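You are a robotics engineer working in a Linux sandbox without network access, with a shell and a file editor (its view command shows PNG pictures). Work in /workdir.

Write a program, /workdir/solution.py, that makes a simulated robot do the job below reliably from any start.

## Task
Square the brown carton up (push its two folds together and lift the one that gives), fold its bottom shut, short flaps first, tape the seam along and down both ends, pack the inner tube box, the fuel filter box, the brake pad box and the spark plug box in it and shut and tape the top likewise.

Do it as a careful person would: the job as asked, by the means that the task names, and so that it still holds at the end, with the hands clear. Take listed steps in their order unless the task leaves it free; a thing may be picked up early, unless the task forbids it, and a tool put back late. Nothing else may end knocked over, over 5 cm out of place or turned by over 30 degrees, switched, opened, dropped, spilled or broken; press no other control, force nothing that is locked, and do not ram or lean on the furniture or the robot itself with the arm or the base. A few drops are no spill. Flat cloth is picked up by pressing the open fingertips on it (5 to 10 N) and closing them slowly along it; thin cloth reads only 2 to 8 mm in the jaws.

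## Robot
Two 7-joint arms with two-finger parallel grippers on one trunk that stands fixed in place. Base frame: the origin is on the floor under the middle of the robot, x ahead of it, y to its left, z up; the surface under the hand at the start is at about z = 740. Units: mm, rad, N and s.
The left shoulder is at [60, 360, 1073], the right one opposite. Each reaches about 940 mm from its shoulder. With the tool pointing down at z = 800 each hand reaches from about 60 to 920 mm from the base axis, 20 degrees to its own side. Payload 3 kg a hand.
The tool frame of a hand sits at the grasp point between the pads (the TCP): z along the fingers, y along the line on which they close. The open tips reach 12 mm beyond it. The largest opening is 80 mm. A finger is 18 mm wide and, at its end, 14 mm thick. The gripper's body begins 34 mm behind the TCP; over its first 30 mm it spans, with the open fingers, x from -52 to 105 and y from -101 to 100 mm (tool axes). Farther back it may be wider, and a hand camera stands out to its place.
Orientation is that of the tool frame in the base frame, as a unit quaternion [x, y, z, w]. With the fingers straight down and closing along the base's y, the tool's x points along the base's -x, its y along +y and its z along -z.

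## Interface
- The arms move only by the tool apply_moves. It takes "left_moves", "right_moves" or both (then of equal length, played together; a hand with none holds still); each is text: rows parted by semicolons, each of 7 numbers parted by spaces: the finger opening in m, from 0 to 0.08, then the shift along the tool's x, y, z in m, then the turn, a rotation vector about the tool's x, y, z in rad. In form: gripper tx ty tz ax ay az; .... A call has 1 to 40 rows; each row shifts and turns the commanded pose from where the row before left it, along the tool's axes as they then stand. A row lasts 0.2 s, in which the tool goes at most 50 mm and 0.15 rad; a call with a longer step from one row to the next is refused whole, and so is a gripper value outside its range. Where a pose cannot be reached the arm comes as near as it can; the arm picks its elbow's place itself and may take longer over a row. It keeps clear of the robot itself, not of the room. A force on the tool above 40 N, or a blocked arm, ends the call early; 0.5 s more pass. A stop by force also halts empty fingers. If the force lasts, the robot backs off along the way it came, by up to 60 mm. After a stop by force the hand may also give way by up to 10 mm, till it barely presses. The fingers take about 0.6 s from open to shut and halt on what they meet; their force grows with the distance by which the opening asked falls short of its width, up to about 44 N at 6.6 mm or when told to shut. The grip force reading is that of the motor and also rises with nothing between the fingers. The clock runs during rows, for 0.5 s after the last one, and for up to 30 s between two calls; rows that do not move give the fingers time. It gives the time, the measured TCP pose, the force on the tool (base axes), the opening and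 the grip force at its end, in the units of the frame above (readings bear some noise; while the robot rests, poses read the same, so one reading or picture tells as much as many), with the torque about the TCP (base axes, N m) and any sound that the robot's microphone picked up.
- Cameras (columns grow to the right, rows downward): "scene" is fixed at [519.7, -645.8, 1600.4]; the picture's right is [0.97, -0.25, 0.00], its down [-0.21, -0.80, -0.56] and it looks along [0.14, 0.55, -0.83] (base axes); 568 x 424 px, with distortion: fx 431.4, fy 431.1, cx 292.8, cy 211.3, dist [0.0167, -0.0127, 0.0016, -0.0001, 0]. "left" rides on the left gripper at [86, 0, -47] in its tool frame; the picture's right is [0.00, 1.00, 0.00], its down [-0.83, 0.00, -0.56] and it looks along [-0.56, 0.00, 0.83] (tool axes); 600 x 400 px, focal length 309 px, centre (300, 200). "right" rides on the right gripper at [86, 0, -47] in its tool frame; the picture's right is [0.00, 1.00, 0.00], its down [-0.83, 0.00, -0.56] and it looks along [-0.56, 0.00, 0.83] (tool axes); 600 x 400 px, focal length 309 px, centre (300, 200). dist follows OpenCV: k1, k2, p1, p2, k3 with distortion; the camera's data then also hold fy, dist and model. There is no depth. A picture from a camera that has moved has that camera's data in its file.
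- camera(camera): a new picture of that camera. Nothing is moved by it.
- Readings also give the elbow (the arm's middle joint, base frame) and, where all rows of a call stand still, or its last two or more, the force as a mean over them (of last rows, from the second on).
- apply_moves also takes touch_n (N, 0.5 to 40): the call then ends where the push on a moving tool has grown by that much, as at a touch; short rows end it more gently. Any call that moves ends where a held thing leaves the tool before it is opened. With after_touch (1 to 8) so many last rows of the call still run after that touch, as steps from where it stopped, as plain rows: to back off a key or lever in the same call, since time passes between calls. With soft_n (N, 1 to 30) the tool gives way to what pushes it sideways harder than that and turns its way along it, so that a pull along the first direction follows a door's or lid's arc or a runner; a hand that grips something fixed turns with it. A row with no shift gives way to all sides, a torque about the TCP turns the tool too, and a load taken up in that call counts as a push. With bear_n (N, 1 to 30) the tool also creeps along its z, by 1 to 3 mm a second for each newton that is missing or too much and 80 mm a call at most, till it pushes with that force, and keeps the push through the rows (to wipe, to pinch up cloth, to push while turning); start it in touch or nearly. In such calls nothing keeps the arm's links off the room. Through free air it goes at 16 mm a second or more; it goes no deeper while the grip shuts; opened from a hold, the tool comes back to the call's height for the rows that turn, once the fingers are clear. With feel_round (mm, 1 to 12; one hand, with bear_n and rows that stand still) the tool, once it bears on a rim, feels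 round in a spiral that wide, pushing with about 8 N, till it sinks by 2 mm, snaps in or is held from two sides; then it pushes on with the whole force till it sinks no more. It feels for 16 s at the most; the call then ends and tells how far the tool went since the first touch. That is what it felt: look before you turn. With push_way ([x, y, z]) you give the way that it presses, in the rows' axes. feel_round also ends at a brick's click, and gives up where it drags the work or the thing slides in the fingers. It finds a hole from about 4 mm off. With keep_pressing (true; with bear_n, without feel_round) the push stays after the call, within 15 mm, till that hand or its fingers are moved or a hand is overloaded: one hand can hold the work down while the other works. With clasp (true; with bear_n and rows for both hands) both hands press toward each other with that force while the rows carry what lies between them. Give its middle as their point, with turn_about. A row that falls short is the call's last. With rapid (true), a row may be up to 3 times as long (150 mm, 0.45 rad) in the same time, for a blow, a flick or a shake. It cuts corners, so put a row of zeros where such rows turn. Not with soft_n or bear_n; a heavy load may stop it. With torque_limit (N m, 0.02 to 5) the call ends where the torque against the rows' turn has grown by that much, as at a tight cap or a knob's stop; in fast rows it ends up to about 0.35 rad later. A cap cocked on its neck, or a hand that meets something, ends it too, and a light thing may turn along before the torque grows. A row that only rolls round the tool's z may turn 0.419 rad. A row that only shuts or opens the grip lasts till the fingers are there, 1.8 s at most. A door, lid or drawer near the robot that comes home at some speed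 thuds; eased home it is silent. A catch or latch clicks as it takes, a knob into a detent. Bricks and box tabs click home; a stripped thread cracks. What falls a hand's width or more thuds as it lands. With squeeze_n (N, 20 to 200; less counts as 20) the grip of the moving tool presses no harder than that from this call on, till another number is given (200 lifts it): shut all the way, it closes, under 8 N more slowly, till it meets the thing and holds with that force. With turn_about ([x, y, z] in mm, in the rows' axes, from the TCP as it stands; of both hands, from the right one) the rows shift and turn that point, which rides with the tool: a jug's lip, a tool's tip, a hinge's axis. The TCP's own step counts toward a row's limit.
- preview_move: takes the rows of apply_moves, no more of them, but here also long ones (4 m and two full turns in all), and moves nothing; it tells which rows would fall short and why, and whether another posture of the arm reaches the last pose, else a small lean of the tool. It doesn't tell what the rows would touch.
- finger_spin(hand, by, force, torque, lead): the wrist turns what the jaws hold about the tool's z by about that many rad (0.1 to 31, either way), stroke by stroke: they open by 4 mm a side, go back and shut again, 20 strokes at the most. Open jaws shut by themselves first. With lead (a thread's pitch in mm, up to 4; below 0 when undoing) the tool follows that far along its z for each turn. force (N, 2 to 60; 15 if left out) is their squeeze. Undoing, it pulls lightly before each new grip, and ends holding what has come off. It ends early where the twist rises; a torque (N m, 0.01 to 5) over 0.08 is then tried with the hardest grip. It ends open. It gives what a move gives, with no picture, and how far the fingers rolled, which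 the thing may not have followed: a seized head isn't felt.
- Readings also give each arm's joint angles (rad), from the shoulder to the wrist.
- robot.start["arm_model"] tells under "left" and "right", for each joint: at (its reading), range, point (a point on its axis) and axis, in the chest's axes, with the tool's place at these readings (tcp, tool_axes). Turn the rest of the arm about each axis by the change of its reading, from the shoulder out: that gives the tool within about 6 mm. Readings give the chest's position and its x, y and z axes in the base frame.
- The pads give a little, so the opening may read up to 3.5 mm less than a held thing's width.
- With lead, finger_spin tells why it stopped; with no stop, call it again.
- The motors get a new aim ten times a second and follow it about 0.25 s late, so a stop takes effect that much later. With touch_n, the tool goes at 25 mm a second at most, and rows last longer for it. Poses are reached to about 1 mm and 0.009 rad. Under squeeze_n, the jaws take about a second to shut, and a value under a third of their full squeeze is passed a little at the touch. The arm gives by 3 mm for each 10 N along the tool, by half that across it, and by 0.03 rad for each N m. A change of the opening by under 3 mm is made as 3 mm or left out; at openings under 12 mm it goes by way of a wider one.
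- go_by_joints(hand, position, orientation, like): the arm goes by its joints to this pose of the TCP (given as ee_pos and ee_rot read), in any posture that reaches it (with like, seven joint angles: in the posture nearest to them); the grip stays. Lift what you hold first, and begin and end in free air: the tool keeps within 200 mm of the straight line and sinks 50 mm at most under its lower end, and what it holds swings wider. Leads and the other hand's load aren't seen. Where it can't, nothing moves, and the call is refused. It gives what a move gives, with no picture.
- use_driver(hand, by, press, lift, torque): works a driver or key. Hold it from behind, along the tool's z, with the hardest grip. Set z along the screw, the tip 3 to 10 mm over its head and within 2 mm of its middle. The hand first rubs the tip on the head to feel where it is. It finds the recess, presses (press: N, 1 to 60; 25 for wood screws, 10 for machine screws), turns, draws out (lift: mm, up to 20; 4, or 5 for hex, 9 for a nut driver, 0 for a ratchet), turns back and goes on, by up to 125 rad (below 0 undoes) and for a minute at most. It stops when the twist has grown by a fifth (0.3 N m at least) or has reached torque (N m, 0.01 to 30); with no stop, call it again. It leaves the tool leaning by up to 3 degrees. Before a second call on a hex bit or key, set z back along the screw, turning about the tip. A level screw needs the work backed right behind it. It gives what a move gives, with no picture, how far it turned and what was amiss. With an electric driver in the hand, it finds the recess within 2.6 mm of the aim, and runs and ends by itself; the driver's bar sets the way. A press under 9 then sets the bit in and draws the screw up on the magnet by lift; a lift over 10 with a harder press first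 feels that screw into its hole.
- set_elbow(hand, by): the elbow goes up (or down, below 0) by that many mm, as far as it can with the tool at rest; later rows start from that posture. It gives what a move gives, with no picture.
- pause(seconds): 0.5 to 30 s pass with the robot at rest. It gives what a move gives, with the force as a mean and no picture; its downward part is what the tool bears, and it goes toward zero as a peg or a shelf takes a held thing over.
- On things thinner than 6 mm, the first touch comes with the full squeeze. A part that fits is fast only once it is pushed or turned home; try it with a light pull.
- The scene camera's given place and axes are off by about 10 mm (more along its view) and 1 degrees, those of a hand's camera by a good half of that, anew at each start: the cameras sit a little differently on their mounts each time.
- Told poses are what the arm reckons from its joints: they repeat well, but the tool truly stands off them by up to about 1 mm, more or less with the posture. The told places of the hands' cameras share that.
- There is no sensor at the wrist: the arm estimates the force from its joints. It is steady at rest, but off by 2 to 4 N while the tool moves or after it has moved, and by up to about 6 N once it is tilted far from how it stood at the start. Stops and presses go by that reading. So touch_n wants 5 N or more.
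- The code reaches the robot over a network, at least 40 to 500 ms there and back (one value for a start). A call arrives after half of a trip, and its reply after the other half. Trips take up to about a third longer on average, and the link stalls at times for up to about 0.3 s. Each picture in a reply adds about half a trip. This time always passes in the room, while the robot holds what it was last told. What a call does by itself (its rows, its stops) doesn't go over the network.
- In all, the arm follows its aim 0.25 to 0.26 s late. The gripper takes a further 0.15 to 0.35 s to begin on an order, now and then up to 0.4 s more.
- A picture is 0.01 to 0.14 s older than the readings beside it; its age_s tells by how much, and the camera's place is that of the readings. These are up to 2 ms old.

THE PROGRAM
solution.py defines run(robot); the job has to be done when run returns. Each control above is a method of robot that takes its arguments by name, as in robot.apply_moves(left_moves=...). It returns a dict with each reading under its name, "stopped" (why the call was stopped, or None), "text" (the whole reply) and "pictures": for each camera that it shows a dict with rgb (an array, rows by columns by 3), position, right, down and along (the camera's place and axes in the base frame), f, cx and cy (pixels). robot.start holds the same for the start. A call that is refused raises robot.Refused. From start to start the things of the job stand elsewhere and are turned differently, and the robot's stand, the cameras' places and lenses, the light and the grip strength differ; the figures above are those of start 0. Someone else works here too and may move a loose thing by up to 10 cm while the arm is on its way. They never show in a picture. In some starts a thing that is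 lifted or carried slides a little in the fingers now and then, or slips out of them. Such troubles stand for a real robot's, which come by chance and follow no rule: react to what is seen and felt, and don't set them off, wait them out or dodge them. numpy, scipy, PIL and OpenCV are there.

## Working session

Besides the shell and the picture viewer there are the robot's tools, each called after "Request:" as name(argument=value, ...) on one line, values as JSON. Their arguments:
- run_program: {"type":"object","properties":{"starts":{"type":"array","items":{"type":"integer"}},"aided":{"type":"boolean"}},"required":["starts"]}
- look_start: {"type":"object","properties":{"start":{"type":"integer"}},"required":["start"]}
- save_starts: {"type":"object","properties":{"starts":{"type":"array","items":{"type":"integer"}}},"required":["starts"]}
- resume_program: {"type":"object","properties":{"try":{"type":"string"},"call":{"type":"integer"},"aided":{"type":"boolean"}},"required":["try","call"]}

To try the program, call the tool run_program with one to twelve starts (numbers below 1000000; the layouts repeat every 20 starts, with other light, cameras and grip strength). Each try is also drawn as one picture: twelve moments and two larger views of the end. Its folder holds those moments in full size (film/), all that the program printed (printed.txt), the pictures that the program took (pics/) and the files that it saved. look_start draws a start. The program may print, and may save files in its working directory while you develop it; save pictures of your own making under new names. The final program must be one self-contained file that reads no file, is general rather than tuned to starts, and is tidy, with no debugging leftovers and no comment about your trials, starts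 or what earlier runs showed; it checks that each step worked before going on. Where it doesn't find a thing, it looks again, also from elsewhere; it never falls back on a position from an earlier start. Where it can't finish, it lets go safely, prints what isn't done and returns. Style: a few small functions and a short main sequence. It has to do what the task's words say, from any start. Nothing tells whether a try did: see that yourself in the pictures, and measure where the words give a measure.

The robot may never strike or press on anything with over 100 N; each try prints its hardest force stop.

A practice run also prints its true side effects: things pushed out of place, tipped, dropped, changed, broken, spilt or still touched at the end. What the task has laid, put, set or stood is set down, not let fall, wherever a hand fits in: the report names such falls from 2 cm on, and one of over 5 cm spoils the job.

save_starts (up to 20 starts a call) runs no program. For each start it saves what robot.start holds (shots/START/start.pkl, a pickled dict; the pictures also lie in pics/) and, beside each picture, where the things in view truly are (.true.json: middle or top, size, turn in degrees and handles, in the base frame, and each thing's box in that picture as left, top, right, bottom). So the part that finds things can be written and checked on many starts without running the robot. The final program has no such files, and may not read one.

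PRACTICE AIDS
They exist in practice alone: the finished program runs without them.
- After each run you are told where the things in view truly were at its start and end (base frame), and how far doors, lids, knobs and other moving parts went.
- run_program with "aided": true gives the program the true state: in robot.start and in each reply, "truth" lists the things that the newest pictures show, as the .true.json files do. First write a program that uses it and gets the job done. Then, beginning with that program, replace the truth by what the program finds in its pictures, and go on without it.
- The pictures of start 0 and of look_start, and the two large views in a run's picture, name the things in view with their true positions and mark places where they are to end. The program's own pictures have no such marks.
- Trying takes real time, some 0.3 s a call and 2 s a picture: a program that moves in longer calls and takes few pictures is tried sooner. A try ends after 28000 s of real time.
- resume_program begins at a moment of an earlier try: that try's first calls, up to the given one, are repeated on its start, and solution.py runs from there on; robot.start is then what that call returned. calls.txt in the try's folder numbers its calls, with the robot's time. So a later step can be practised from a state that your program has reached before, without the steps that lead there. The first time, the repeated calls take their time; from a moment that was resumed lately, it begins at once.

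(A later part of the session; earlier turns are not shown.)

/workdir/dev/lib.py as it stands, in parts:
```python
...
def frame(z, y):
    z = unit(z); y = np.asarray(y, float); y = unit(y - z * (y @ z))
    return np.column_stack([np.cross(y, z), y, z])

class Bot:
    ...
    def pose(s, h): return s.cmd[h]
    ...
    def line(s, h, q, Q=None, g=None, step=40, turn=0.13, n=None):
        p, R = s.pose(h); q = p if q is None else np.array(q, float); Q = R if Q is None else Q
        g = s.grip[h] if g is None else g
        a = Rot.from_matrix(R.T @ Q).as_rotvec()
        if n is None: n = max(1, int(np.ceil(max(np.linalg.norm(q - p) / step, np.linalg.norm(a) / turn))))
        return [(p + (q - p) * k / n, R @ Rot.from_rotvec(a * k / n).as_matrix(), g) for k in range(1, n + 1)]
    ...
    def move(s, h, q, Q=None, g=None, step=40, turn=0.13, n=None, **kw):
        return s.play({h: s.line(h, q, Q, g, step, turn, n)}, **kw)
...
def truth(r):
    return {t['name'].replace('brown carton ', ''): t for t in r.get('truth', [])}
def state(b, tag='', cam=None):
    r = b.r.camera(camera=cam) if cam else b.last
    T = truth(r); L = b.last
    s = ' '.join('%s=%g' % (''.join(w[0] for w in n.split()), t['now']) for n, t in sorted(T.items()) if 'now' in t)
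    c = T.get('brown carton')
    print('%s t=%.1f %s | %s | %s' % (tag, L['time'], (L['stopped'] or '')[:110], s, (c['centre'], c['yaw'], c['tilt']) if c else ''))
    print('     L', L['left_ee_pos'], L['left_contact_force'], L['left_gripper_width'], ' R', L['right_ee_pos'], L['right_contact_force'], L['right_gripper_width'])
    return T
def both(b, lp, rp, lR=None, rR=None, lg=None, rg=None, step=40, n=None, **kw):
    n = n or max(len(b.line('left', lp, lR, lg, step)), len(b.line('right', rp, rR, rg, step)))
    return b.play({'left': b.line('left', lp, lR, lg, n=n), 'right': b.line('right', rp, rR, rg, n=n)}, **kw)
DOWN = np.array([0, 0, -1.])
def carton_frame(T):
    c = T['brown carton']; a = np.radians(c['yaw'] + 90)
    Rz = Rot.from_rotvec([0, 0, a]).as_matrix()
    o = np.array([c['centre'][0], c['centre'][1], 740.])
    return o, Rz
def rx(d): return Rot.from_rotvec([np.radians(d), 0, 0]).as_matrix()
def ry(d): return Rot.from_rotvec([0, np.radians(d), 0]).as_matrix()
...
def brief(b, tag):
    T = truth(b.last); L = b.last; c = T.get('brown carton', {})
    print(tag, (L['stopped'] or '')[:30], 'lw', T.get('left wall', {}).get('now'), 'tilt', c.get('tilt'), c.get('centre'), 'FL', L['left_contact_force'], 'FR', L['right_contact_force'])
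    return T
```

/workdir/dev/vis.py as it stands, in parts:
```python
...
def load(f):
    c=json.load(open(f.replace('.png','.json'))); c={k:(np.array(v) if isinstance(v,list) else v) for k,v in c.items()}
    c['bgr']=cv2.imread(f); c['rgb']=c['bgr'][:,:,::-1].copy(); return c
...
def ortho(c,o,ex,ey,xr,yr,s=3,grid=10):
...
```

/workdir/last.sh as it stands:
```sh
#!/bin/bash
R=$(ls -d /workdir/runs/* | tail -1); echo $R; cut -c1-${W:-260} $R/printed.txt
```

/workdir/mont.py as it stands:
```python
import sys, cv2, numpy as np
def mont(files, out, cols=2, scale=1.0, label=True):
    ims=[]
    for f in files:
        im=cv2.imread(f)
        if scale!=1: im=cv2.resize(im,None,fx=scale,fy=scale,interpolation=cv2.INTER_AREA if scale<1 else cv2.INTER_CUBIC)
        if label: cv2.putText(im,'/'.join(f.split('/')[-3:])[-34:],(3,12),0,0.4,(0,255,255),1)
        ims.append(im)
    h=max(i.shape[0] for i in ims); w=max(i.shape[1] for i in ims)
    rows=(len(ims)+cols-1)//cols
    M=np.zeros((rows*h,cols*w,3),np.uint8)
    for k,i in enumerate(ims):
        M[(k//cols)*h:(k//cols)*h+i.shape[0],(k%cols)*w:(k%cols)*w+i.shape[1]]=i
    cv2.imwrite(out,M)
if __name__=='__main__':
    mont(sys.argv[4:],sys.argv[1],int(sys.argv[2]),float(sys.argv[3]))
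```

Request:
run_program(starts=[7], aided=true)

```text
start 7: the program ran to its end; ended at 43 s after 26 calls; force stops 1, the hardest at 40 N; side effects: none; picture: runs/009_start7/film.png
truly, at the start (base frame, mm): brown carton middle [570.0, -105.0, 742.0], turned -90.0 degrees; inner tube box middle [735.0, 93.0, 762.0], turned 92.0 degrees; brown carton inside top [520.0, -105.0, 818.0], turned -90.0 degrees; fuel filter box middle [600.0, 110.0, 760.0], turned -1.0 degrees; brake pad box middle [640.0, 206.0, 751.0], turned -86.0 degrees; spark plug box middle [414.0, 139.0, 753.0], turned 104.0 degrees; brown carton back top flap middle [664.0, -255.0, 751.0], turned to 0.0 degrees (shut 90.0, open 0.0); brown carton back wall middle [570.0, -255.0, 751.0], turned to 178.0 degrees (shut 90.0, open 0.0); brown carton front top flap middle [664.0, -105.0, 742.0], turned to 0.0 degrees (shut 90.0, open 0.0); brown carton left top flap middle [660.0, -75.0, 748.0], turned to 0.0 degrees (shut 90.0, open 0.0); brown carton left wall middle [570.0, -75.0, 748.0], turned to 2.0 degrees (shut 90.0, open 0.0); brown carton back bottom flap middle [476.0, -255.0, 751.0], turned to 0.0 degrees (shut 90.0, open 0.0); brown carton front bottom flap middle [476.0, -105.0, 742.0], turned to 0.0 degrees (shut 90.0, open 0.0); brown carton left bottom flap middle [480.0, -75.0, 748.0], turned to 0.0 degrees (shut 90.0, open 0.0); leaflet middle [939.0, -180.0, 873.0], turned -90.0 degrees; blue tape gun middle [594.0, -486.0, 769.0], turned 10.0 degrees
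truly, at the end (base frame, mm): brown carton middle [570.0, -137.0, 742.0], turned -90.0 degrees; inner tube box middle [735.0, 93.0, 762.0], turned 92.0 degrees; brown carton inside top [521.0, -137.0, 818.0], turned -90.0 degrees; fuel filter box middle [600.0, 113.0, 760.0], turned -2.0 degrees; brake pad box middle [640.0, 206.0, 751.0], turned -86.0 degrees; spark plug box middle [414.0, 139.0, 753.0], turned 104.0 degrees; brown carton left wall middle [570.0, -98.0, 780.0], turned to 27.5 degrees (shut 90.0, open 0.0); brown carton left top flap middle [660.0, -98.0, 780.0], turned to -0.0 degrees (shut 90.0, open 0.0); brown carton left bottom flap middle [480.0, -98.0, 780.0], turned to -0.0 degrees (shut 90.0, open 0.0); brown carton front top flap middle [664.0, -137.0, 742.0], turned to 0.0 degrees (shut 90.0, open 0.0); brown carton front bottom flap middle [476.0, -137.0, 742.0], turned to 0.0 degrees (shut 90.0, open 0.0); brown carton back wall middle [570.0, -270.0, 815.0], turned to 152.5 degrees (shut 90.0, open 0.0); brown carton right wall middle [570.0, -310.0, 777.0], turned to 27.5 degrees (shut 90.0, open 0.0); brown carton back bottom flap middle [476.0, -270.0, 815.0], turned to 0.0 degrees (shut 90.0, open 0.0); brown carton back top flap middle [664.0, -270.0, 815.0], turned to 0.0 degrees (shut 90.0, open 0.0); brown carton right bottom flap middle [480.0, -309.0, 777.0], turned to -0.0 degrees (shut 90.0, open 0.0)
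truly, parts that move: brown carton back top flap turns from 90 (shut) to 0 (open) degrees: 0 at the start, 0 to 0 on the way, 0 at the end; brown carton back wall turns from 90 (shut) to 0 (open) degrees: 178 at the start, 103.3 to 178 on the way, 152.5 at the end; brown carton front top flap turns from 90 (shut) to 0 (open) degrees: 0 at the start, 0 to 0 on the way, 0 at the end; brown carton left top flap turns from 90 (shut) to 0 (open) degrees: 0 at the start, 0 to 0 on the way, -0 at the end; brown carton left wall turns from 90 (shut) to 0 (open) degrees: 2 at the start, 2 to 76.7 on the way, 27.5 at the end; brown carton back bottom flap turns from 90 (shut) to 0 (open) degrees: 0 at the start, 0 to 0 on the way, 0 at the end; brown carton front bottom flap turns from 90 (shut) to 0 (open) degrees: 0 at the start, 0 to 0 on the way, 0 at the end; brown carton left bottom flap turns from 90 (shut) to 0 (open) degrees: 0 at the start, 0 to 0 on the way, -0 at the end
above t=3.3  | bbf=0 btf=0 bw=178 fbf=0 ftf=0 lbf=0 ltf=0 lw=2 | ([570.0, -105.0, 742.0], -90.0, 0)
     L [570.2, 19.6, 890.3] [0.7, 4.4, 1.4] 39.9  R [569.3, -378.9, 890.3] [-0.4, 0.2, 0.2] 39.9
6 0 0  lw 2.0 tilt 0 [571.0, -105.0, 742.0] FL [0.9, 15.8, 4.0] FR [-1.1, -11.6, 0.5]
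6 6 6  lw 2.0 tilt 0 [570.0, -104.0, 747.0] FL [0.8, 14.0, -0.9] FR [-0.3, -10.5, 0.0]
10 6 6  lw 2.1 tilt 0 [571.0, -104.0, 746.0] FL [0.1, 22.7, -1.6] FR [-0.5, -20.0, 0.7]
13 6 6  lw 5.0 tilt 1 [571.0, -104.0, 743.0] FL [0.1, 27.3, -1.2] FR [0.2, -25.6, 1.6]
arc 12  lw 12.4 tilt 0 [572.0, -110.0, 742.0] FL [-0.6, 23.8, 4.5] FR [0.9, -15.7, 2.9]
arc 20  lw 20.2 tilt 0 [572.0, -114.0, 742.0] FL [-0.3, 19.0, 4.0] FR [-0.1, -12.6, 3.3]
arc 30  lw 30.3 tilt 0 [571.0, -120.0, 742.0] FL [1.7, 12.6, 3.3] FR [-0.8, -8.3, 2.4]
arc 40  lw 40.3 tilt 0 [571.0, -125.0, 742.0] FL [0.8, 10.6, 2.0] FR [-0.4, -8.0, 2.8]
arc 50  lw 51.2 tilt 1 [571.0, -130.0, 743.0] FL [0.8, 10.2, 0.9] FR [-1.6, -5.1, 3.2]
arc 60  lw 64.9 tilt 3 [571.0, -138.0, 747.0] FL [-1.1, 5.0, 9.8] FR [-0.3, -2.4, 2.0]
arc 70  lw 76.7 tilt 4 [572.0, -143.0, 750.0] FL [-1.6, 4.8, 17.6] FR [0.5, -3.2, 0.3]
arc 78 stopped in row 3 (left hand):  lw 75.1 tilt 0 [571.0, -143.0, 742.0] FL [-0.1, 7.7, 1.3] FR [0.3, -1.7, 0.6]
open t=23.0 stopped in row 3 (left hand): the force on the tool passed its limit at 40 N (the readings are from after the  | btf=0 bw=104.8 fbf=0 ftf=0 lbf=0 ltf=0 lw=75.2 rbf=0 | ([570.0, -144.0, 742.0], -90.0, 0)
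     L [572.8, -24.6, 764.2] [-0.1, 7.7, 1.3] 39.9  R [570.1, -297.2, 893.7] [0.3, -1.7, 0.6] 39.9
back  lw 69.8 tilt 1 [570.0, -143.0, 744.0] FL [1.0, 4.6, 2.0] FR [-1.2, -1.0, 0.6]
back  lw 64.8 tilt 2 [570.0, -142.0, 745.0] FL [0.6, 4.5, 2.2] FR [-0.4, -0.6, 1.0]
back  lw 59.4 tilt 3 [570.0, -141.0, 747.0] FL [0.5, 4.7, 2.6] FR [-0.9, -0.2, 1.3]
back  lw 53.3 tilt 3 [570.0, -140.0, 748.0] FL [0.5, 4.4, 2.5] FR [-0.4, 0.1, -0.3]
back  lw 48.0 tilt 3 [570.0, -139.0, 748.0] FL [0.7, 4.1, 2.1] FR [-0.3, 1.1, 1.2]
back  lw 27.5 tilt 0 [570.0, -137.0, 742.0] FL [0.8, 3.6, 1.9] FR [0.0, 0.3, 1.8]
free  lw 27.5 tilt 0 [570.0, -137.0, 742.0] FL [1.3, 3.2, 1.2] FR [0.4, 0.6, 0.5]
free t=31.8  | bbf=0 btf=0 bw=152.5 fbf=0 ftf=0 lbf=-0 ltf=-0 lw=27.5 rbf=-0 | ([570.0, -137.0, 742.0], -90.0, 0)
     L [572.7, -26.7, 764.5] [1.3, 3.2, 1.2] 39.9  R [568.7, -368.2, 950.5] [0.4, 0.6, 0.5] 39.9
```

```bash
cd /workdir; pip list 2>/dev/null | head -30 | tr '\n' ' '; cat > dev/e1.py <<'E'
def run(robot):
    b = Bot(robot)
    RL = frame(DOWN, [1,0,0]); RR = frame(DOWN, [-1,0,0])
    o, C = carton_frame(truth(robot.start))
    W = lambda *p: o + C @ np.array(p, float)
    both(b, W(0,125,150), W(0,-275,150), C@RL, C@RR, 40, 40)
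    state(b, 'above', 'scene')
    zl, zr = 13, 15
    yl = 114; yr = -264
    both(b, W(0,yl+8,zl+10), W(0,yr-8,zr+10))
    both(b, W(0,yl+8,zl), W(0,yr-8,zr))
    for pre, dl, dr in ((6,0,0),(6,6,6),(13,6,6),(15,8,8),(15,12,12)):
        both(b, W(0,yl-pre,zl+dl), W(0,yr+pre,zr+dr), n=3)
        T = brief(b, '%s %s %s'%(pre,dl,dr))
        if T['left wall']['now'] > 4: break
    def poses(be, ga, tl, tr, pre=0):
        be, ga = np.radians([be, ga]); off = 3.5*np.sin((be+ga)/2) - pre
        A = W(0, -105+210*np.cos(be)+off, 4+210*np.sin(be)); Cc = W(0, -105-150*np.cos(ga)-off, 4+150*np.sin(ga))
        QL, QR = C@rx(-tl)@RL, C@rx(tr)@RR
        return A - QL@[-9,0,8], Cc - QR@[-9,0,8], QL, QR
    for a in (12,20,30,45,60,75,90,100,110,120,130,135):
        pre = max(0, 14-a/2.5); tl = np.clip((a-30)*0.4, 0, 30)
        both(b, *poses(a/2, a/2, tl, tl, pre), step=8)
        brief(b, 'arc %d'%a)
        if b.last['stopped']: break
    state(b, 'open', 'scene')
    for a in (125,115,105,95,85,75):
        both(b, *poses(a/2, a/2, 30, 30), step=8)
        brief(b, 'back %d'%a)
    state(b, 'back', 'scene')
E
cat dev/lib.py dev/e1.py > solution.py
```

```text
(no output)
```

Request:
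run_program(starts=[7], aided=true)

```text
start 7: the program ran to its end; ended at 36 s after 27 calls; force stops 0; side effects: pc carton is still touched; pc carton right is still touched; picture: runs/010_start7/film.png
truly, at the start (base frame, mm): brown carton middle [570.0, -105.0, 742.0], turned -90.0 degrees; inner tube box middle [735.0, 93.0, 762.0], turned 92.0 degrees; brown carton inside top [520.0, -105.0, 818.0], turned -90.0 degrees; fuel filter box middle [600.0, 110.0, 760.0], turned -1.0 degrees; brake pad box middle [640.0, 206.0, 751.0], turned -86.0 degrees; spark plug box middle [414.0, 139.0, 753.0], turned 104.0 degrees; brown carton back top flap middle [664.0, -255.0, 751.0], turned to 0.0 degrees (shut 90.0, open 0.0); brown carton back wall middle [570.0, -255.0, 751.0], turned to 178.0 degrees (shut 90.0, open 0.0); brown carton front top flap middle [664.0, -105.0, 742.0], turned to 0.0 degrees (shut 90.0, open 0.0); brown carton left top flap middle [660.0, -75.0, 748.0], turned to 0.0 degrees (shut 90.0, open 0.0); brown carton left wall middle [570.0, -75.0, 748.0], turned to 2.0 degrees (shut 90.0, open 0.0); brown carton back bottom flap middle [476.0, -255.0, 751.0], turned to 0.0 degrees (shut 90.0, open 0.0); brown carton front bottom flap middle [476.0, -105.0, 742.0], turned to 0.0 degrees (shut 90.0, open 0.0); brown carton left bottom flap middle [480.0, -75.0, 748.0], turned to 0.0 degrees (shut 90.0, open 0.0); leaflet middle [939.0, -180.0, 873.0], turned -90.0 degrees; blue tape gun middle [594.0, -486.0, 769.0], turned 10.0 degrees
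truly, at the end (base frame, mm): brown carton middle [570.0, -125.0, 805.0], turned -90.0 degrees; inner tube box middle [735.0, 93.0, 762.0], turned 92.0 degrees; fuel filter box middle [600.0, 110.0, 760.0], turned -1.0 degrees; brake pad box middle [640.0, 206.0, 751.0], turned -86.0 degrees; spark plug box middle [414.0, 139.0, 753.0], turned 104.0 degrees; brown carton left wall middle [570.0, -101.0, 916.0], turned to 74.0 degrees (shut 90.0, open 0.0); brown carton right wall middle [570.0, -270.0, 786.0], turned to 74.0 degrees (shut 90.0, open 0.0); brown carton back wall middle [570.0, -247.0, 898.0], turned to 106.0 degrees (shut 90.0, open 0.0); brown carton left top flap middle [660.0, -101.0, 916.0], turned to 0.0 degrees (shut 90.0, open 0.0); brown carton left bottom flap middle [480.0, -101.0, 916.0], turned to 0.0 degrees (shut 90.0, open 0.0); brown carton right bottom flap middle [480.0, -270.0, 786.0], turned to -0.0 degrees (shut 90.0, open 0.0); brown carton right top flap middle [660.0, -270.0, 786.0], turned to -0.0 degrees (shut 90.0, open 0.0); brown carton back bottom flap middle [476.0, -247.0, 898.0], turned to 0.0 degrees (shut 90.0, open 0.0); brown carton back top flap middle [664.0, -247.0, 898.0], turned to 0.0 degrees (shut 90.0, open 0.0); brown carton front top flap middle [664.0, -125.0, 805.0], turned to 0.1 degrees (shut 90.0, open 0.0); brown carton front bottom flap middle [477.0, -124.0, 805.0], turned to 0.0 degrees (shut 90.0, open 0.0)
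truly, parts that move: brown carton back top flap turns from 90 (shut) to 0 (open) degrees: 0 at the start, 0 to 0 on the way, 0 at the end; brown carton back wall turns from 90 (shut) to 0 (open) degrees: 178 at the start, 45.3 to 178 on the way, 106 at the end; brown carton front top flap turns from 90 (shut) to 0 (open) degrees: 0 at the start, 0 to 0.1 on the way, 0.1 at the end; brown carton left top flap turns from 90 (shut) to 0 (open) degrees: 0 at the start, 0 to 0 on the way, 0 at the end; brown carton left wall turns from 90 (shut) to 0 (open) degrees: 2 at the start, 2 to 134.7 on the way, 74 at the end; brown carton back bottom flap turns from 90 (shut) to 0 (open) degrees: 0 at the start, 0 to 0 on the way, 0 at the end; brown carton front bottom flap turns from 90 (shut) to 0 (open) degrees: 0 at the start, 0 to 0 on the way, 0 at the end; brown carton left bottom flap turns from 90 (shut) to 0 (open) degrees: 0 at the start, 0 to 0 on the way, 0 at the end
above t=3.3  | bbf=0 btf=0 bw=178 fbf=0 ftf=0 lbf=0 ltf=0 lw=2 | ([570.0, -105.0, 742.0], -90.0, 0)
     L [570.2, 19.6, 890.3] [0.7, 4.4, 1.4] 39.9  R [569.3, -378.9, 890.3] [-0.4, 0.2, 0.2] 39.9
6 0 0  lw 2.0 tilt 0 [571.0, -105.0, 742.0] FL [0.9, 15.8, 4.0] FR [-1.1, -11.6, 0.5]
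6 6 6  lw 2.0 tilt 0 [570.0, -104.0, 747.0] FL [0.8, 14.0, -0.9] FR [-0.3, -10.5, 0.0]
13 6 6  lw 5.0 tilt 0 [571.0, -104.0, 743.0] FL [0.6, 28.2, -0.1] FR [-0.2, -25.3, 1.6]
arc 12  lw 12.1 tilt 5 [571.0, -105.0, 751.0] FL [0.0, 20.8, -1.0] FR [-0.5, -18.8, 0.9]
arc 20  lw 19.9 tilt 9 [571.0, -106.0, 759.0] FL [-0.2, 14.0, -0.6] FR [-0.5, -11.2, 1.3]
arc 30  lw 23.8 tilt 12 [570.0, -106.0, 772.0] FL [-1.1, 8.0, 0.8] FR [0.0, -6.2, -1.0]
arc 45  lw 40.7 tilt 20 [571.0, -111.0, 783.0] FL [2.2, 6.7, 1.2] FR [0.3, -2.2, 0.9]
arc 60  lw 58.1 tilt 28 [570.0, -117.0, 794.0] FL [0.0, 5.7, 0.0] FR [-0.3, -3.9, -0.6]
arc 75  lw 73.7 tilt 36 [570.0, -125.0, 805.0] FL [0.5, 4.9, 1.2] FR [-1.6, -2.9, 1.1]
arc 90  lw 89.8 tilt 44 [570.0, -134.0, 815.0] FL [2.7, 7.1, -0.1] FR [-1.7, -1.6, 0.5]
arc 100  lw 99.8 tilt 49 [570.0, -141.0, 822.0] FL [2.2, 7.2, -0.3] FR [-2.3, -1.3, 1.2]
arc 110  lw 110.1 tilt 54 [570.0, -148.0, 827.0] FL [1.4, 6.4, 1.5] FR [-1.2, -2.9, 2.2]
arc 120  lw 120.3 tilt 59 [570.0, -157.0, 832.0] FL [2.4, 4.9, 0.2] FR [-1.4, -2.7, 0.2]
arc 130  lw 129.6 tilt 65 [570.0, -163.0, 836.0] FL [1.5, 4.6, 2.0] FR [-2.2, -3.1, 2.3]
arc 135  lw 134.7 tilt 68 [570.0, -167.0, 838.0] FL [1.5, 5.7, 3.1] FR [-1.5, -1.2, 2.3]
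open t=27.4  | btf=0 bw=45.3 fbf=0 ftf=0.1 lbf=0 ltf=0 lw=134.7 rbf=-0 | ([570.0, -167.0, 838.0], -90.0, 68)
     L [570.7, -114.5, 941.8] [1.5, 5.7, 3.1] 40.2  R [570.1, -282.3, 885.6] [-1.5, -1.2, 2.3] 39.9
back 125  lw 124.6 tilt 63 [570.0, -159.0, 834.0] FL [1.6, 3.9, 2.7] FR [-1.2, -0.6, 4.2]
back 115  lw 114.4 tilt 57 [570.0, -151.0, 829.0] FL [1.6, 3.3, 4.4] FR [-0.5, -0.8, 2.5]
back 105  lw 104.4 tilt 53 [570.0, -143.0, 824.0] FL [1.3, 5.3, 5.3] FR [-0.3, -1.2, 3.6]
back 95  lw 94.1 tilt 47 [570.0, -136.0, 818.0] FL [1.3, 6.9, 7.3] FR [0.2, -1.1, 3.0]
back 85  lw 84.3 tilt 42 [571.0, -130.0, 812.0] FL [0.4, 6.8, 6.9] FR [-0.7, -0.9, 2.6]
back 75  lw 74.3 tilt 37 [570.0, -125.0, 805.0] FL [2.7, 6.1, 6.6] FR [-1.0, -1.2, 2.3]
back t=35.9  | btf=0 bw=106 fbf=0 ftf=0.1 lbf=0 ltf=0 lw=74 rbf=-0 | ([570.0, -125.0, 805.0], -90.0, 37)
     L [570.9, -28.6, 875.7] [2.7, 6.1, 6.6] 39.9  R [569.4, -342.9, 838.6] [-1.0, -1.2, 2.3] 40.2
```

```bash
cd /workdir; sed -n 17,24p runs/010_start7/calls.txt; cat > dev/e1.py <<'E'
def run(robot):
    b = Bot(robot)
    RL = frame(DOWN, [1,0,0]); RR = frame(DOWN, [-1,0,0])
    o, C = np.array([570.,-105,740]), np.eye(3)
    W = lambda *p: o + C @ np.array(p, float)
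    def poses(be, ga, tl, tr, pre=0):
        be, ga = np.radians([be, ga]); off = 3.5*np.sin((be+ga)/2) - pre
        A = W(0, -105+210*np.cos(be)+off, 4+210*np.sin(be)); Cc = W(0, -105-150*np.cos(ga)-off, 4+150*np.sin(ga))
        QL, QR = C@rx(-tl)@RL, C@rx(tr)@RR
        return A - QL@[-9,0,8], Cc - QR@[-9,0,8], QL, QR
    b.cmd['left'], b.cmd['right'] = [(poses(67.5,67.5,30,30)[i], poses(67.5,67.5,30,30)[i+2]) for i in (0,1)]
    for be, ga, tl, tr in ((55,65,30,25),(45,65,30,20),(35,70,33,15),(25,75,35,10),(18,78,35,10)):
        both(b, *poses(be, ga, tl, tr), step=8)
        brief(b, 'roll %d %d'%(be,ga))
    for k in range(3):
        b.move('left', b.pose('left')[0]+[0,8,0], n=4); brief(b, 'left off')
    b.move('left', b.pose('left')[0]+[0,30,100]); brief(b, 'left off')
    for k in range(3):
        b.move('right', b.pose('right')[0]+[0,-10,0], n=4); brief(b, 'right off')
    b.move('right', b.pose('right')[0]+[0,-30,100]); brief(b, 'right off')
    state(b, 'free', 'scene')
E
cat dev/lib.py dev/e1.py > solution.py
```

```text
17 24.8 s apply_moves
18 26.2 s apply_moves
19 27.4 s apply_moves
20 27.7 s camera
21 29.1 s apply_moves
22 30.5 s apply_moves
23 31.8 s apply_moves
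24 33.2 s apply_moves
```

Request:
resume_program(try="010_start7", call=19, aided=true)

```text
start 7: the program ran to its end; ended at 49 s after 14 calls; force stops 0; side effects: none; picture: runs/011_start7/film.png
truly, at the start (base frame, mm): brown carton middle [570.0, -105.0, 742.0], turned -90.0 degrees; inner tube box middle [735.0, 93.0, 762.0], turned 92.0 degrees; brown carton inside top [520.0, -105.0, 818.0], turned -90.0 degrees; fuel filter box middle [600.0, 110.0, 760.0], turned -1.0 degrees; brake pad box middle [640.0, 206.0, 751.0], turned -86.0 degrees; spark plug box middle [414.0, 139.0, 753.0], turned 104.0 degrees; brown carton back top flap middle [664.0, -255.0, 751.0], turned to 0.0 degrees (shut 90.0, open 0.0); brown carton back wall middle [570.0, -255.0, 751.0], turned to 178.0 degrees (shut 90.0, open 0.0); brown carton front top flap middle [664.0, -105.0, 742.0], turned to 0.0 degrees (shut 90.0, open 0.0); brown carton left top flap middle [660.0, -75.0, 748.0], turned to 0.0 degrees (shut 90.0, open 0.0); brown carton left wall middle [570.0, -75.0, 748.0], turned to 2.0 degrees (shut 90.0, open 0.0); brown carton back bottom flap middle [476.0, -255.0, 751.0], turned to 0.0 degrees (shut 90.0, open 0.0); brown carton front bottom flap middle [476.0, -105.0, 742.0], turned to 0.0 degrees (shut 90.0, open 0.0); brown carton left bottom flap middle [480.0, -75.0, 748.0], turned to 0.0 degrees (shut 90.0, open 0.0); leaflet middle [939.0, -180.0, 873.0], turned -90.0 degrees; blue tape gun middle [594.0, -486.0, 769.0], turned 10.0 degrees
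truly, at the end (base frame, mm): brown carton middle [570.0, -102.0, 742.0], turned -90.0 degrees; inner tube box middle [735.0, 93.0, 762.0], turned 92.0 degrees; fuel filter box middle [600.0, 110.0, 760.0], turned -1.0 degrees; brake pad box middle [640.0, 206.0, 751.0], turned -86.0 degrees; spark plug box middle [414.0, 139.0, 753.0], turned 104.0 degrees; brown carton left wall middle [570.0, -17.0, 816.0], turned to 72.6 degrees (shut 90.0, open 0.0); brown carton left top flap middle [660.0, -17.0, 816.0], turned to 0.0 degrees (shut 90.0, open 0.0); brown carton left bottom flap middle [480.0, -17.0, 816.0], turned to 0.0 degrees (shut 90.0, open 0.0); brown carton back wall middle [570.0, -146.0, 889.0], turned to 107.4 degrees (shut 90.0, open 0.0); brown carton right wall middle [570.0, -231.0, 815.0], turned to 72.6 degrees (shut 90.0, open 0.0); brown carton right bottom flap middle [480.0, -231.0, 815.0], turned to -0.0 degrees (shut 90.0, open 0.0); brown carton right top flap middle [660.0, -230.0, 815.0], turned to -0.0 degrees (shut 90.0, open 0.0); brown carton back bottom flap middle [476.0, -146.0, 889.0], turned to 0.1 degrees (shut 90.0, open 0.0); brown carton back top flap middle [664.0, -146.0, 889.0], turned to 0.1 degrees (shut 90.0, open 0.0); brown carton front top flap middle [664.0, -101.0, 742.0], turned to 0.1 degrees (shut 90.0, open 0.0); brown carton front bottom flap middle [476.0, -102.0, 742.0], turned to 0.0 degrees (shut 90.0, open 0.0)
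truly, parts that move: brown carton back top flap turns from 90 (shut) to 0 (open) degrees: 0 at the start, 0 to 0.1 on the way, 0.1 at the end; brown carton back wall turns from 90 (shut) to 0 (open) degrees: 178 at the start, 45.3 to 178 on the way, 107.4 at the end; brown carton front top flap turns from 90 (shut) to 0 (open) degrees: 0 at the start, 0 to 0.1 on the way, 0.1 at the end; brown carton left top flap turns from 90 (shut) to 0 (open) degrees: 0 at the start, 0 to 0 on the way, 0 at the end; brown carton left wall turns from 90 (shut) to 0 (open) degrees: 2 at the start, 2 to 134.7 on the way, 72.6 at the end; brown carton back bottom flap turns from 90 (shut) to 0 (open) degrees: 0 at the start, 0 to 0.1 on the way, 0.1 at the end; brown carton front bottom flap turns from 90 (shut) to 0 (open) degrees: 0 at the start, 0 to 0 on the way, 0 at the end; brown carton left bottom flap turns from 90 (shut) to 0 (open) degrees: 0 at the start, 0 to 0 on the way, 0 at the end
roll 55 65  lw 119.2 tilt 55 [570.0, -147.0, 827.0] FL [0.8, 4.7, 5.4] FR [-2.2, -1.5, 3.3]
roll 45 65  lw 109.2 tilt 45 [570.0, -133.0, 815.0] FL [0.3, 5.9, 6.2] FR [0.6, -2.3, 2.6]
roll 35 70  lw 103.9 tilt 35 [570.0, -121.0, 801.0] FL [3.4, 5.7, 5.3] FR [-3.1, -3.7, 7.7]
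roll 25 75  lw 99.0 tilt 25 [570.0, -113.0, 786.0] FL [0.7, 8.3, 5.2] FR [-2.6, -2.4, 6.4]
roll 18 78  lw 95.0 tilt 18 [570.0, -108.0, 774.0] FL [3.0, 6.4, 4.3] FR [0.2, -2.0, 6.3]
left off  lw 76.7 tilt 0 [570.0, -102.0, 742.0] FL [1.8, 2.7, 1.3] FR [0.4, -1.5, 6.0]
left off  lw 76.7 tilt 0 [570.0, -102.0, 742.0] FL [2.6, 3.4, 2.7] FR [0.1, -1.5, 6.3]
left off  lw 76.6 tilt 0 [570.0, -102.0, 742.0] FL [2.4, 3.2, 2.7] FR [0.2, -1.4, 6.1]
left off  lw 76.6 tilt 0 [570.0, -102.0, 742.0] FL [1.9, 2.9, -0.2] FR [0.2, -1.2, 5.5]
right off  lw 72.7 tilt 0 [570.0, -102.0, 742.0] FL [1.9, 2.9, 0.1] FR [-1.2, 0.7, 3.0]
right off  lw 72.6 tilt 0 [570.0, -102.0, 742.0] FL [1.9, 2.7, -0.2] FR [-1.8, 0.4, 2.3]
right off  lw 72.6 tilt 0 [570.0, -102.0, 742.0] FL [2.0, 2.9, 0.0] FR [-0.1, 1.3, 2.0]
right off  lw 72.6 tilt 0 [570.0, -102.0, 742.0] FL [2.2, 2.7, 1.4] FR [-0.5, -0.6, 1.0]
free t=48.4  | bbf=0.1 btf=0.1 bw=107.4 fbf=0 ftf=0.1 lbf=0 ltf=0 lw=72.6 rbf=-0 rw=72.6 | ([570.0, -102.0, 742.0], -90.0, 0)
     L [570.1, 57.2, 910.2] [2.2, 2.7, 1.4] 39.9  R [569.6, -313.7, 997.4] [-0.5, -0.6, 1.0] 39.9
```

```bash
cd /workdir
python3 - <<'E'
import sys,pickle,glob; sys.path.insert(0,'/workdir/dev')
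from vis import *
ims=[]
for s in range(20):
    T={}
    for f in glob.glob(f'/workdir/shots/{s}/pics/*.true.json'):
        for t in json.load(open(f))['things']: T[t['name']]=t
    c=T['brown carton inside']; a=np.radians(c['yaw']+90); u=np.array([np.cos(a),np.sin(a),0]); v=np.array([-np.sin(a),np.cos(a),0])
    o=np.array(c['top'])+50*u-75*v; o[2]=740
    im=ortho(load(f'/workdir/shots/{s}/pics/000_scene.png'),o,-v,u,(-520,560),(-300,480),s=0.36,grid=0)
    for x in range(-500,560,100): cv2.line(im,(int((x+520)*.36),275),(int((x+520)*.36),281),(0,255,255))
    for y in range(-300,480,100): cv2.line(im,(0,int((480-y)*.36)),(6,int((480-y)*.36)),(0,255,255))
    cv2.putText(im,f"{s}: {o[0]:.0f},{o[1]:.0f} yaw{c['yaw']+90:.0f}",(8,14),0,0.5,(0,255,255),1)
    ims.append(im)
cv2.imwrite('/workdir/v/a.png',np.vstack([np.hstack(ims[i:i+5]) for i in range(0,20,5)]))
E
```

```text
(no output)
```

View /workdir/v/a.png

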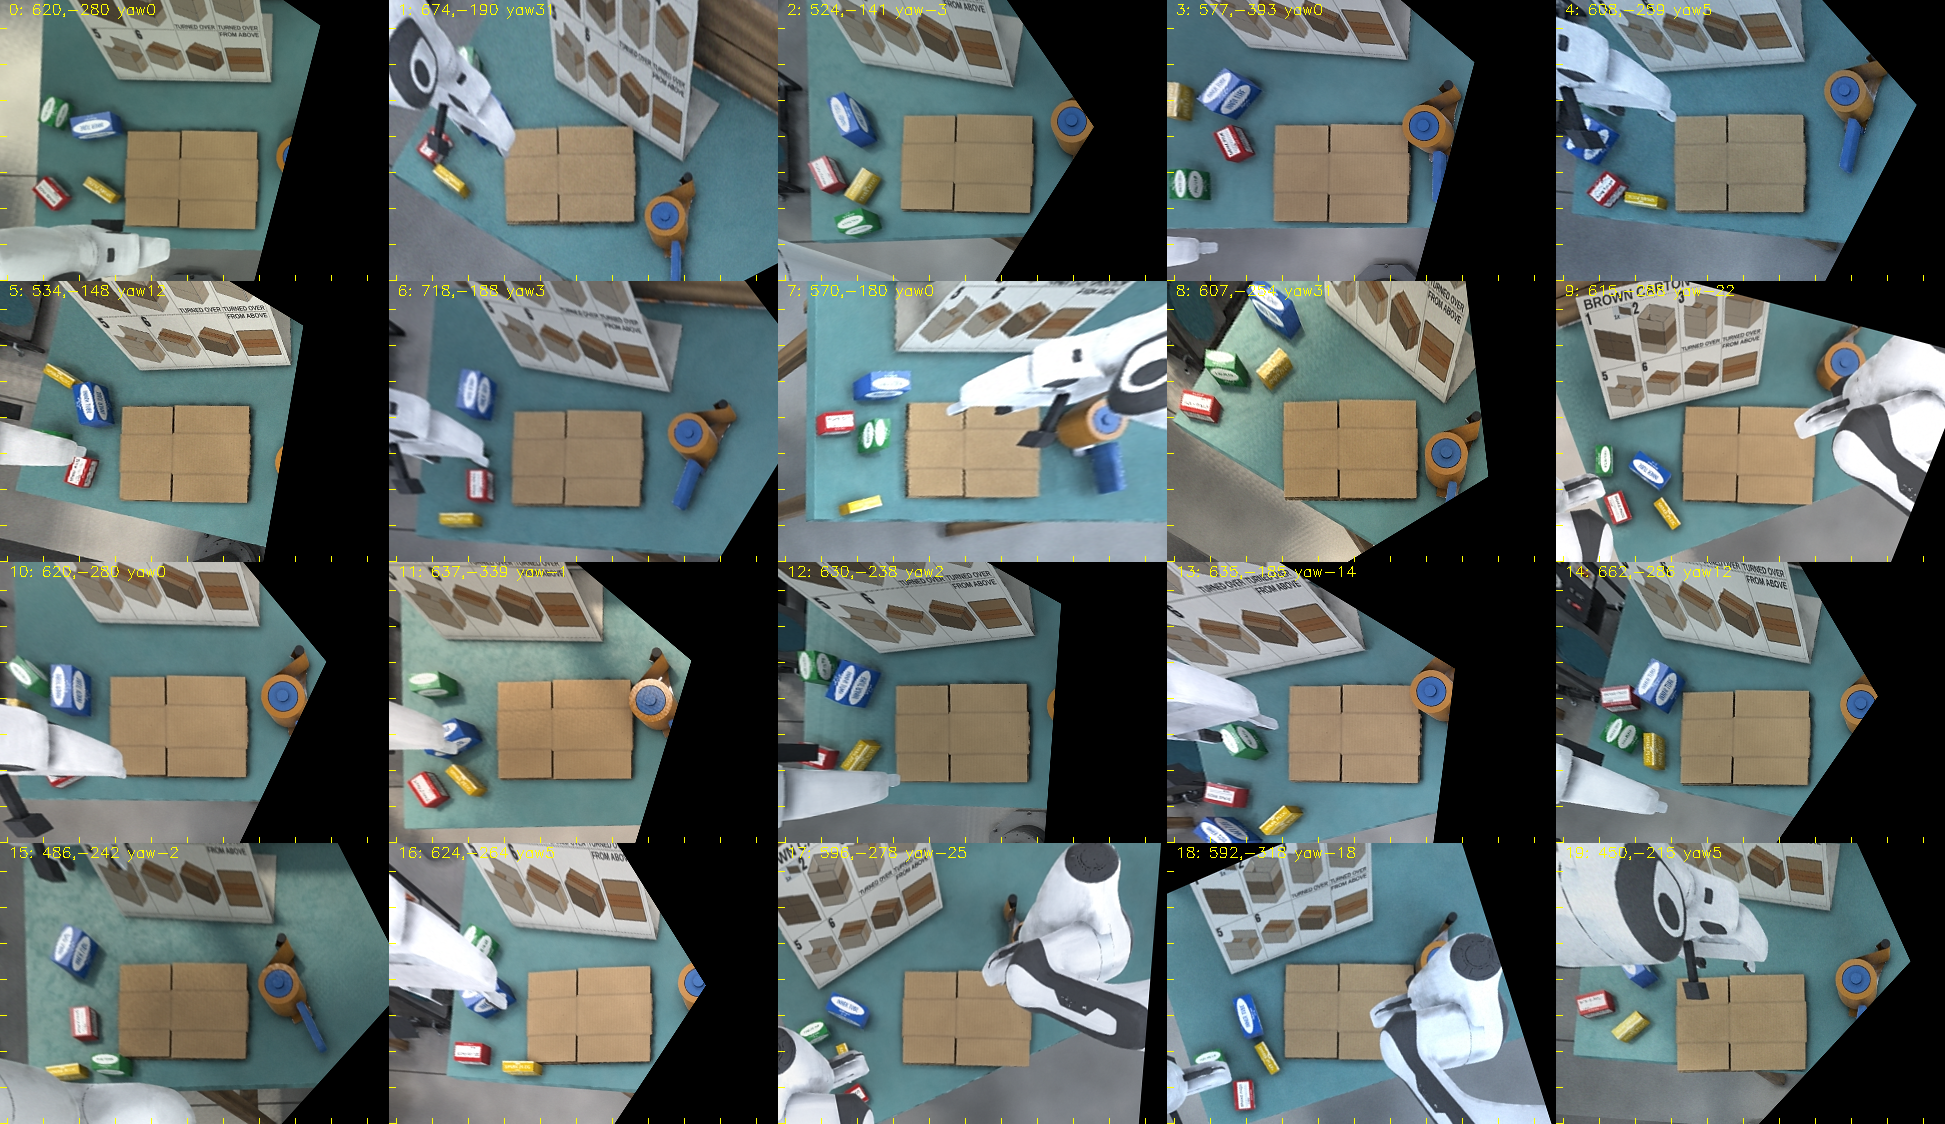

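```bash
cd /workdir; cat > dev/kin.py <<'E'
import numpy as np, pickle
from scipy.spatial.transform import Rotation as Rot
def skew(a): return np.array([[0,-a[2],a[1]],[a[2],0,-a[0]],[-a[1],a[0],0]])
class Arm:
    def __init__(s, start, h):
        m = start['arm_model'][h]; c = np.array(start['chest position'])
        s.at = np.array(m['at']); s.lo, s.hi = np.array(m['range']).T
        s.pt = np.array(m['point']) + c; s.ax = np.array(m['axis']); s.ax /= np.linalg.norm(s.ax, axis=1)[:, None]
        s.tcp = np.array(m['tcp']) + c; s.R0 = Rot.from_matrix(np.array(m['tool_axes']).T).as_matrix()
        s.K = [skew(a) for a in s.ax]; s.K2 = [k @ k for k in s.K]
    def fk(s, q):
        R = np.eye(3); t = np.zeros(3); P = np.empty((7, 3)); A = np.empty((7, 3))
        for i in range(7):
            P[i] = R @ s.pt[i] + t; A[i] = R @ s.ax[i]
            d = q[i] - s.at[i]; Q = np.eye(3) + np.sin(d) * s.K[i] + (1 - np.cos(d)) * s.K2[i]
            t = t + R @ (s.pt[i] - Q @ s.pt[i]); R = R @ Q
        return R @ s.tcp + t, R @ s.R0, P, A
    def ik(s, p, R, q, rest=None, it=60, pull=0.0):
        q = np.array(q, float)
        for k in range(it):
            x, X, P, A = s.fk(q)
            e = np.r_[(p - x) / 300, Rot.from_matrix(R @ X.T).as_rotvec()]
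            if np.abs(e).max() < 3e-4 and (pull == 0 or k > it // 2): break
            J = np.vstack([np.cross(A, x - P).T / 300, A.T])
            Ji = J.T @ np.linalg.inv(J @ J.T + 1e-3 * np.eye(6))
            d = Ji @ e
            if pull and k < it // 2:
                u = (2 * q - s.lo - s.hi) / (s.hi - s.lo)
                g = -pull * u ** 5 + (0 if rest is None else 0.05 * (rest - q))
                d += g - Ji @ (J @ g)
            d *= min(1, 0.4 / np.abs(d).max()); q = np.clip(q + d, s.lo, s.hi)
        return q, np.abs(e).max()
    def margin(s, q): return np.minimum(q - s.lo, s.hi - q).min()
def arms(n=0):
    d = pickle.load(open(f'/workdir/shots/{n}/start.pkl', 'rb'))
    return {h: Arm(d, h) for h in ('left', 'right')}
E
cat > dev/k1.py <<'E'
exec(open('/workdir/dev/lib.py').read()); exec(open('/workdir/dev/kin.py').read())
np.set_printoptions(precision=2, suppress=True, linewidth=200)
A = arms(); a = A['right']
print(a.fk([-0.593, 0.806, 0.169, 1.302, 0.054, 1.124, -2.07])[0], 'expect 720 -667.2 900.6')
ROLLER = np.array([141.5,-50.5,0]); GRIP = np.array([-48,-17,0.])
def gun_R(d, psi):
    Z = np.array([0,0,1.]); psi = np.radians(psi)
    x = -np.cos(psi)*Z - np.sin(psi)*d; y = -np.cos(psi)*d + np.sin(psi)*Z
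    return np.column_stack([x, y, np.cross(x, y)])
def tool(d, psi, roller, G):
    Rg = gun_R(d, psi); return roller + Rg @ (GRIP - ROLLER), Rg @ G
rng = np.random.default_rng(0)
for cam in (1, -1):
  for tilt in (0, 25):
    G = ry(-tilt) @ frame(DOWN, [0, cam, 0])
    for yaw in (90, 120, 150, 180):
        d = np.array([np.cos(np.radians(yaw)), np.sin(np.radians(yaw)), 0])
        out = []
        for c, top in (((600,-230),932), ((600,-230),857), ((500,-200),857), ((680,-300),932)):
            c = np.array([*c, top], float)
            path = [(-120,-45,-20),(-120,0,-10),(-108,12,0),(0,12,25),(108,12,50),(120,0,60),(120,-45,65),(120,-45,30)]
            best = None
            for k in range(12):
                q = rng.uniform(a.lo, a.hi) * [0.4,0.5,0.4,1,1,1,1]; ms = []; qs = []
                for s_, z, psi in path:
                    q1, e = a.ik(*tool(d, psi, c + s_*d + [0,0,z], G), q, pull=0.5, it=40)
                    if e > 5e-3 or (ms and np.abs(q1-q).max() > 1.2): ms = [-1]; break
                    q = q1; qs.append(q); ms.append(min(a.margin(q), (a.fk(q)[2][3][2]-900)/300))
                if best is None or min(ms) > best[0]: best = (min(ms), qs)
            out.append(best)
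        print('cam', cam, 'tilt', tilt, 'yaw', yaw, ['%.2f' % o[0] for o in out], out[0][1][0] if out[0][1] else '', out[0][1][-2] if out[0][0] > -1 else '')
E
time python3 dev/k1.py
```

```text
[ 720.07 -667.15  900.26] expect 720 -667.2 900.6
cam 1 tilt 0 yaw 90 ['-1.00', '-1.00', '-1.00', '-1.00']  
cam 1 tilt 0 yaw 120 ['-1.00', '-1.00', '-1.00', '-1.00']  
cam 1 tilt 0 yaw 150 ['0.06', '0.10', '-1.00', '0.13'] [ 2.02 -1.08 -1.87  1.76  0.95  0.66  1.32] [ 1.57 -0.79 -1.31  2.97  2.42  0.78 -1.46]
cam 1 tilt 0 yaw 180 ['0.09', '0.14', '-1.00', '-1.00'] [-0.25  0.94  0.23  1.11  1.35  1.58  1.45] [-0.66 -0.22  0.34  2.94  1.3   1.76 -0.76]
cam 1 tilt 25 yaw 90 ['0.46', '0.24', '0.18', '0.51'] [ 1.24 -1.2  -1.56  2.42 -2.41  0.34 -1.56] [ 1.29  0.52 -0.46  1.9  -1.49  1.09 -1.95]
cam 1 tilt 25 yaw 120 ['0.15', '0.25', '0.26', '0.05'] [-0.44  0.18  0.22  2.1   1.64  0.78  1.35] [-0.73 -1.58  1.82  2.26  2.43 -0.01  1.28]
cam 1 tilt 25 yaw 150 ['-1.00', '-1.00', '-1.00', '0.03']  
cam 1 tilt 25 yaw 180 ['-1.00', '-1.00', '-1.00', '-1.00'] [-0.15  1.02  0.14  0.8   1.    1.65  1.66] 
cam -1 tilt 0 yaw 90 ['-1.00', '-1.00', '-1.00', '-1.00']  
cam -1 tilt 0 yaw 120 ['-1.00', '-1.00', '-1.00', '-1.00']  
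cam -1 tilt 0 yaw 150 ['-1.00', '-1.00', '-1.00', '0.05']  
cam -1 tilt 0 yaw 180 ['-1.00', '0.01', '-1.00', '-1.00'] [ 2.39 -1.46 -1.74  1.19  0.21  1.16 -1.34] 
cam -1 tilt 25 yaw 90 ['0.34', '0.21', '0.17', '0.42'] [ 1.24 -1.39 -1.56  2.46 -2.33  0.46  1.37] [ 1.5   0.59 -0.71  1.9  -1.39  0.97  1.18]
cam -1 tilt 25 yaw 120 ['0.10', '-1.00', '0.17', '0.02'] [-0.37  0.18  0.15  2.1   1.65  0.79 -1.79] [-0.71 -1.63  1.83  2.3   2.29  0.03 -1.68]
cam -1 tilt 25 yaw 150 ['-1.00', '-1.00', '-1.00', '-1.00']  
cam -1 tilt 25 yaw 180 ['-1.00', '-1.00', '-1.00', '-1.00']  
real	0m12.785s
user	0m12.749s
sys	0m0.067s
```

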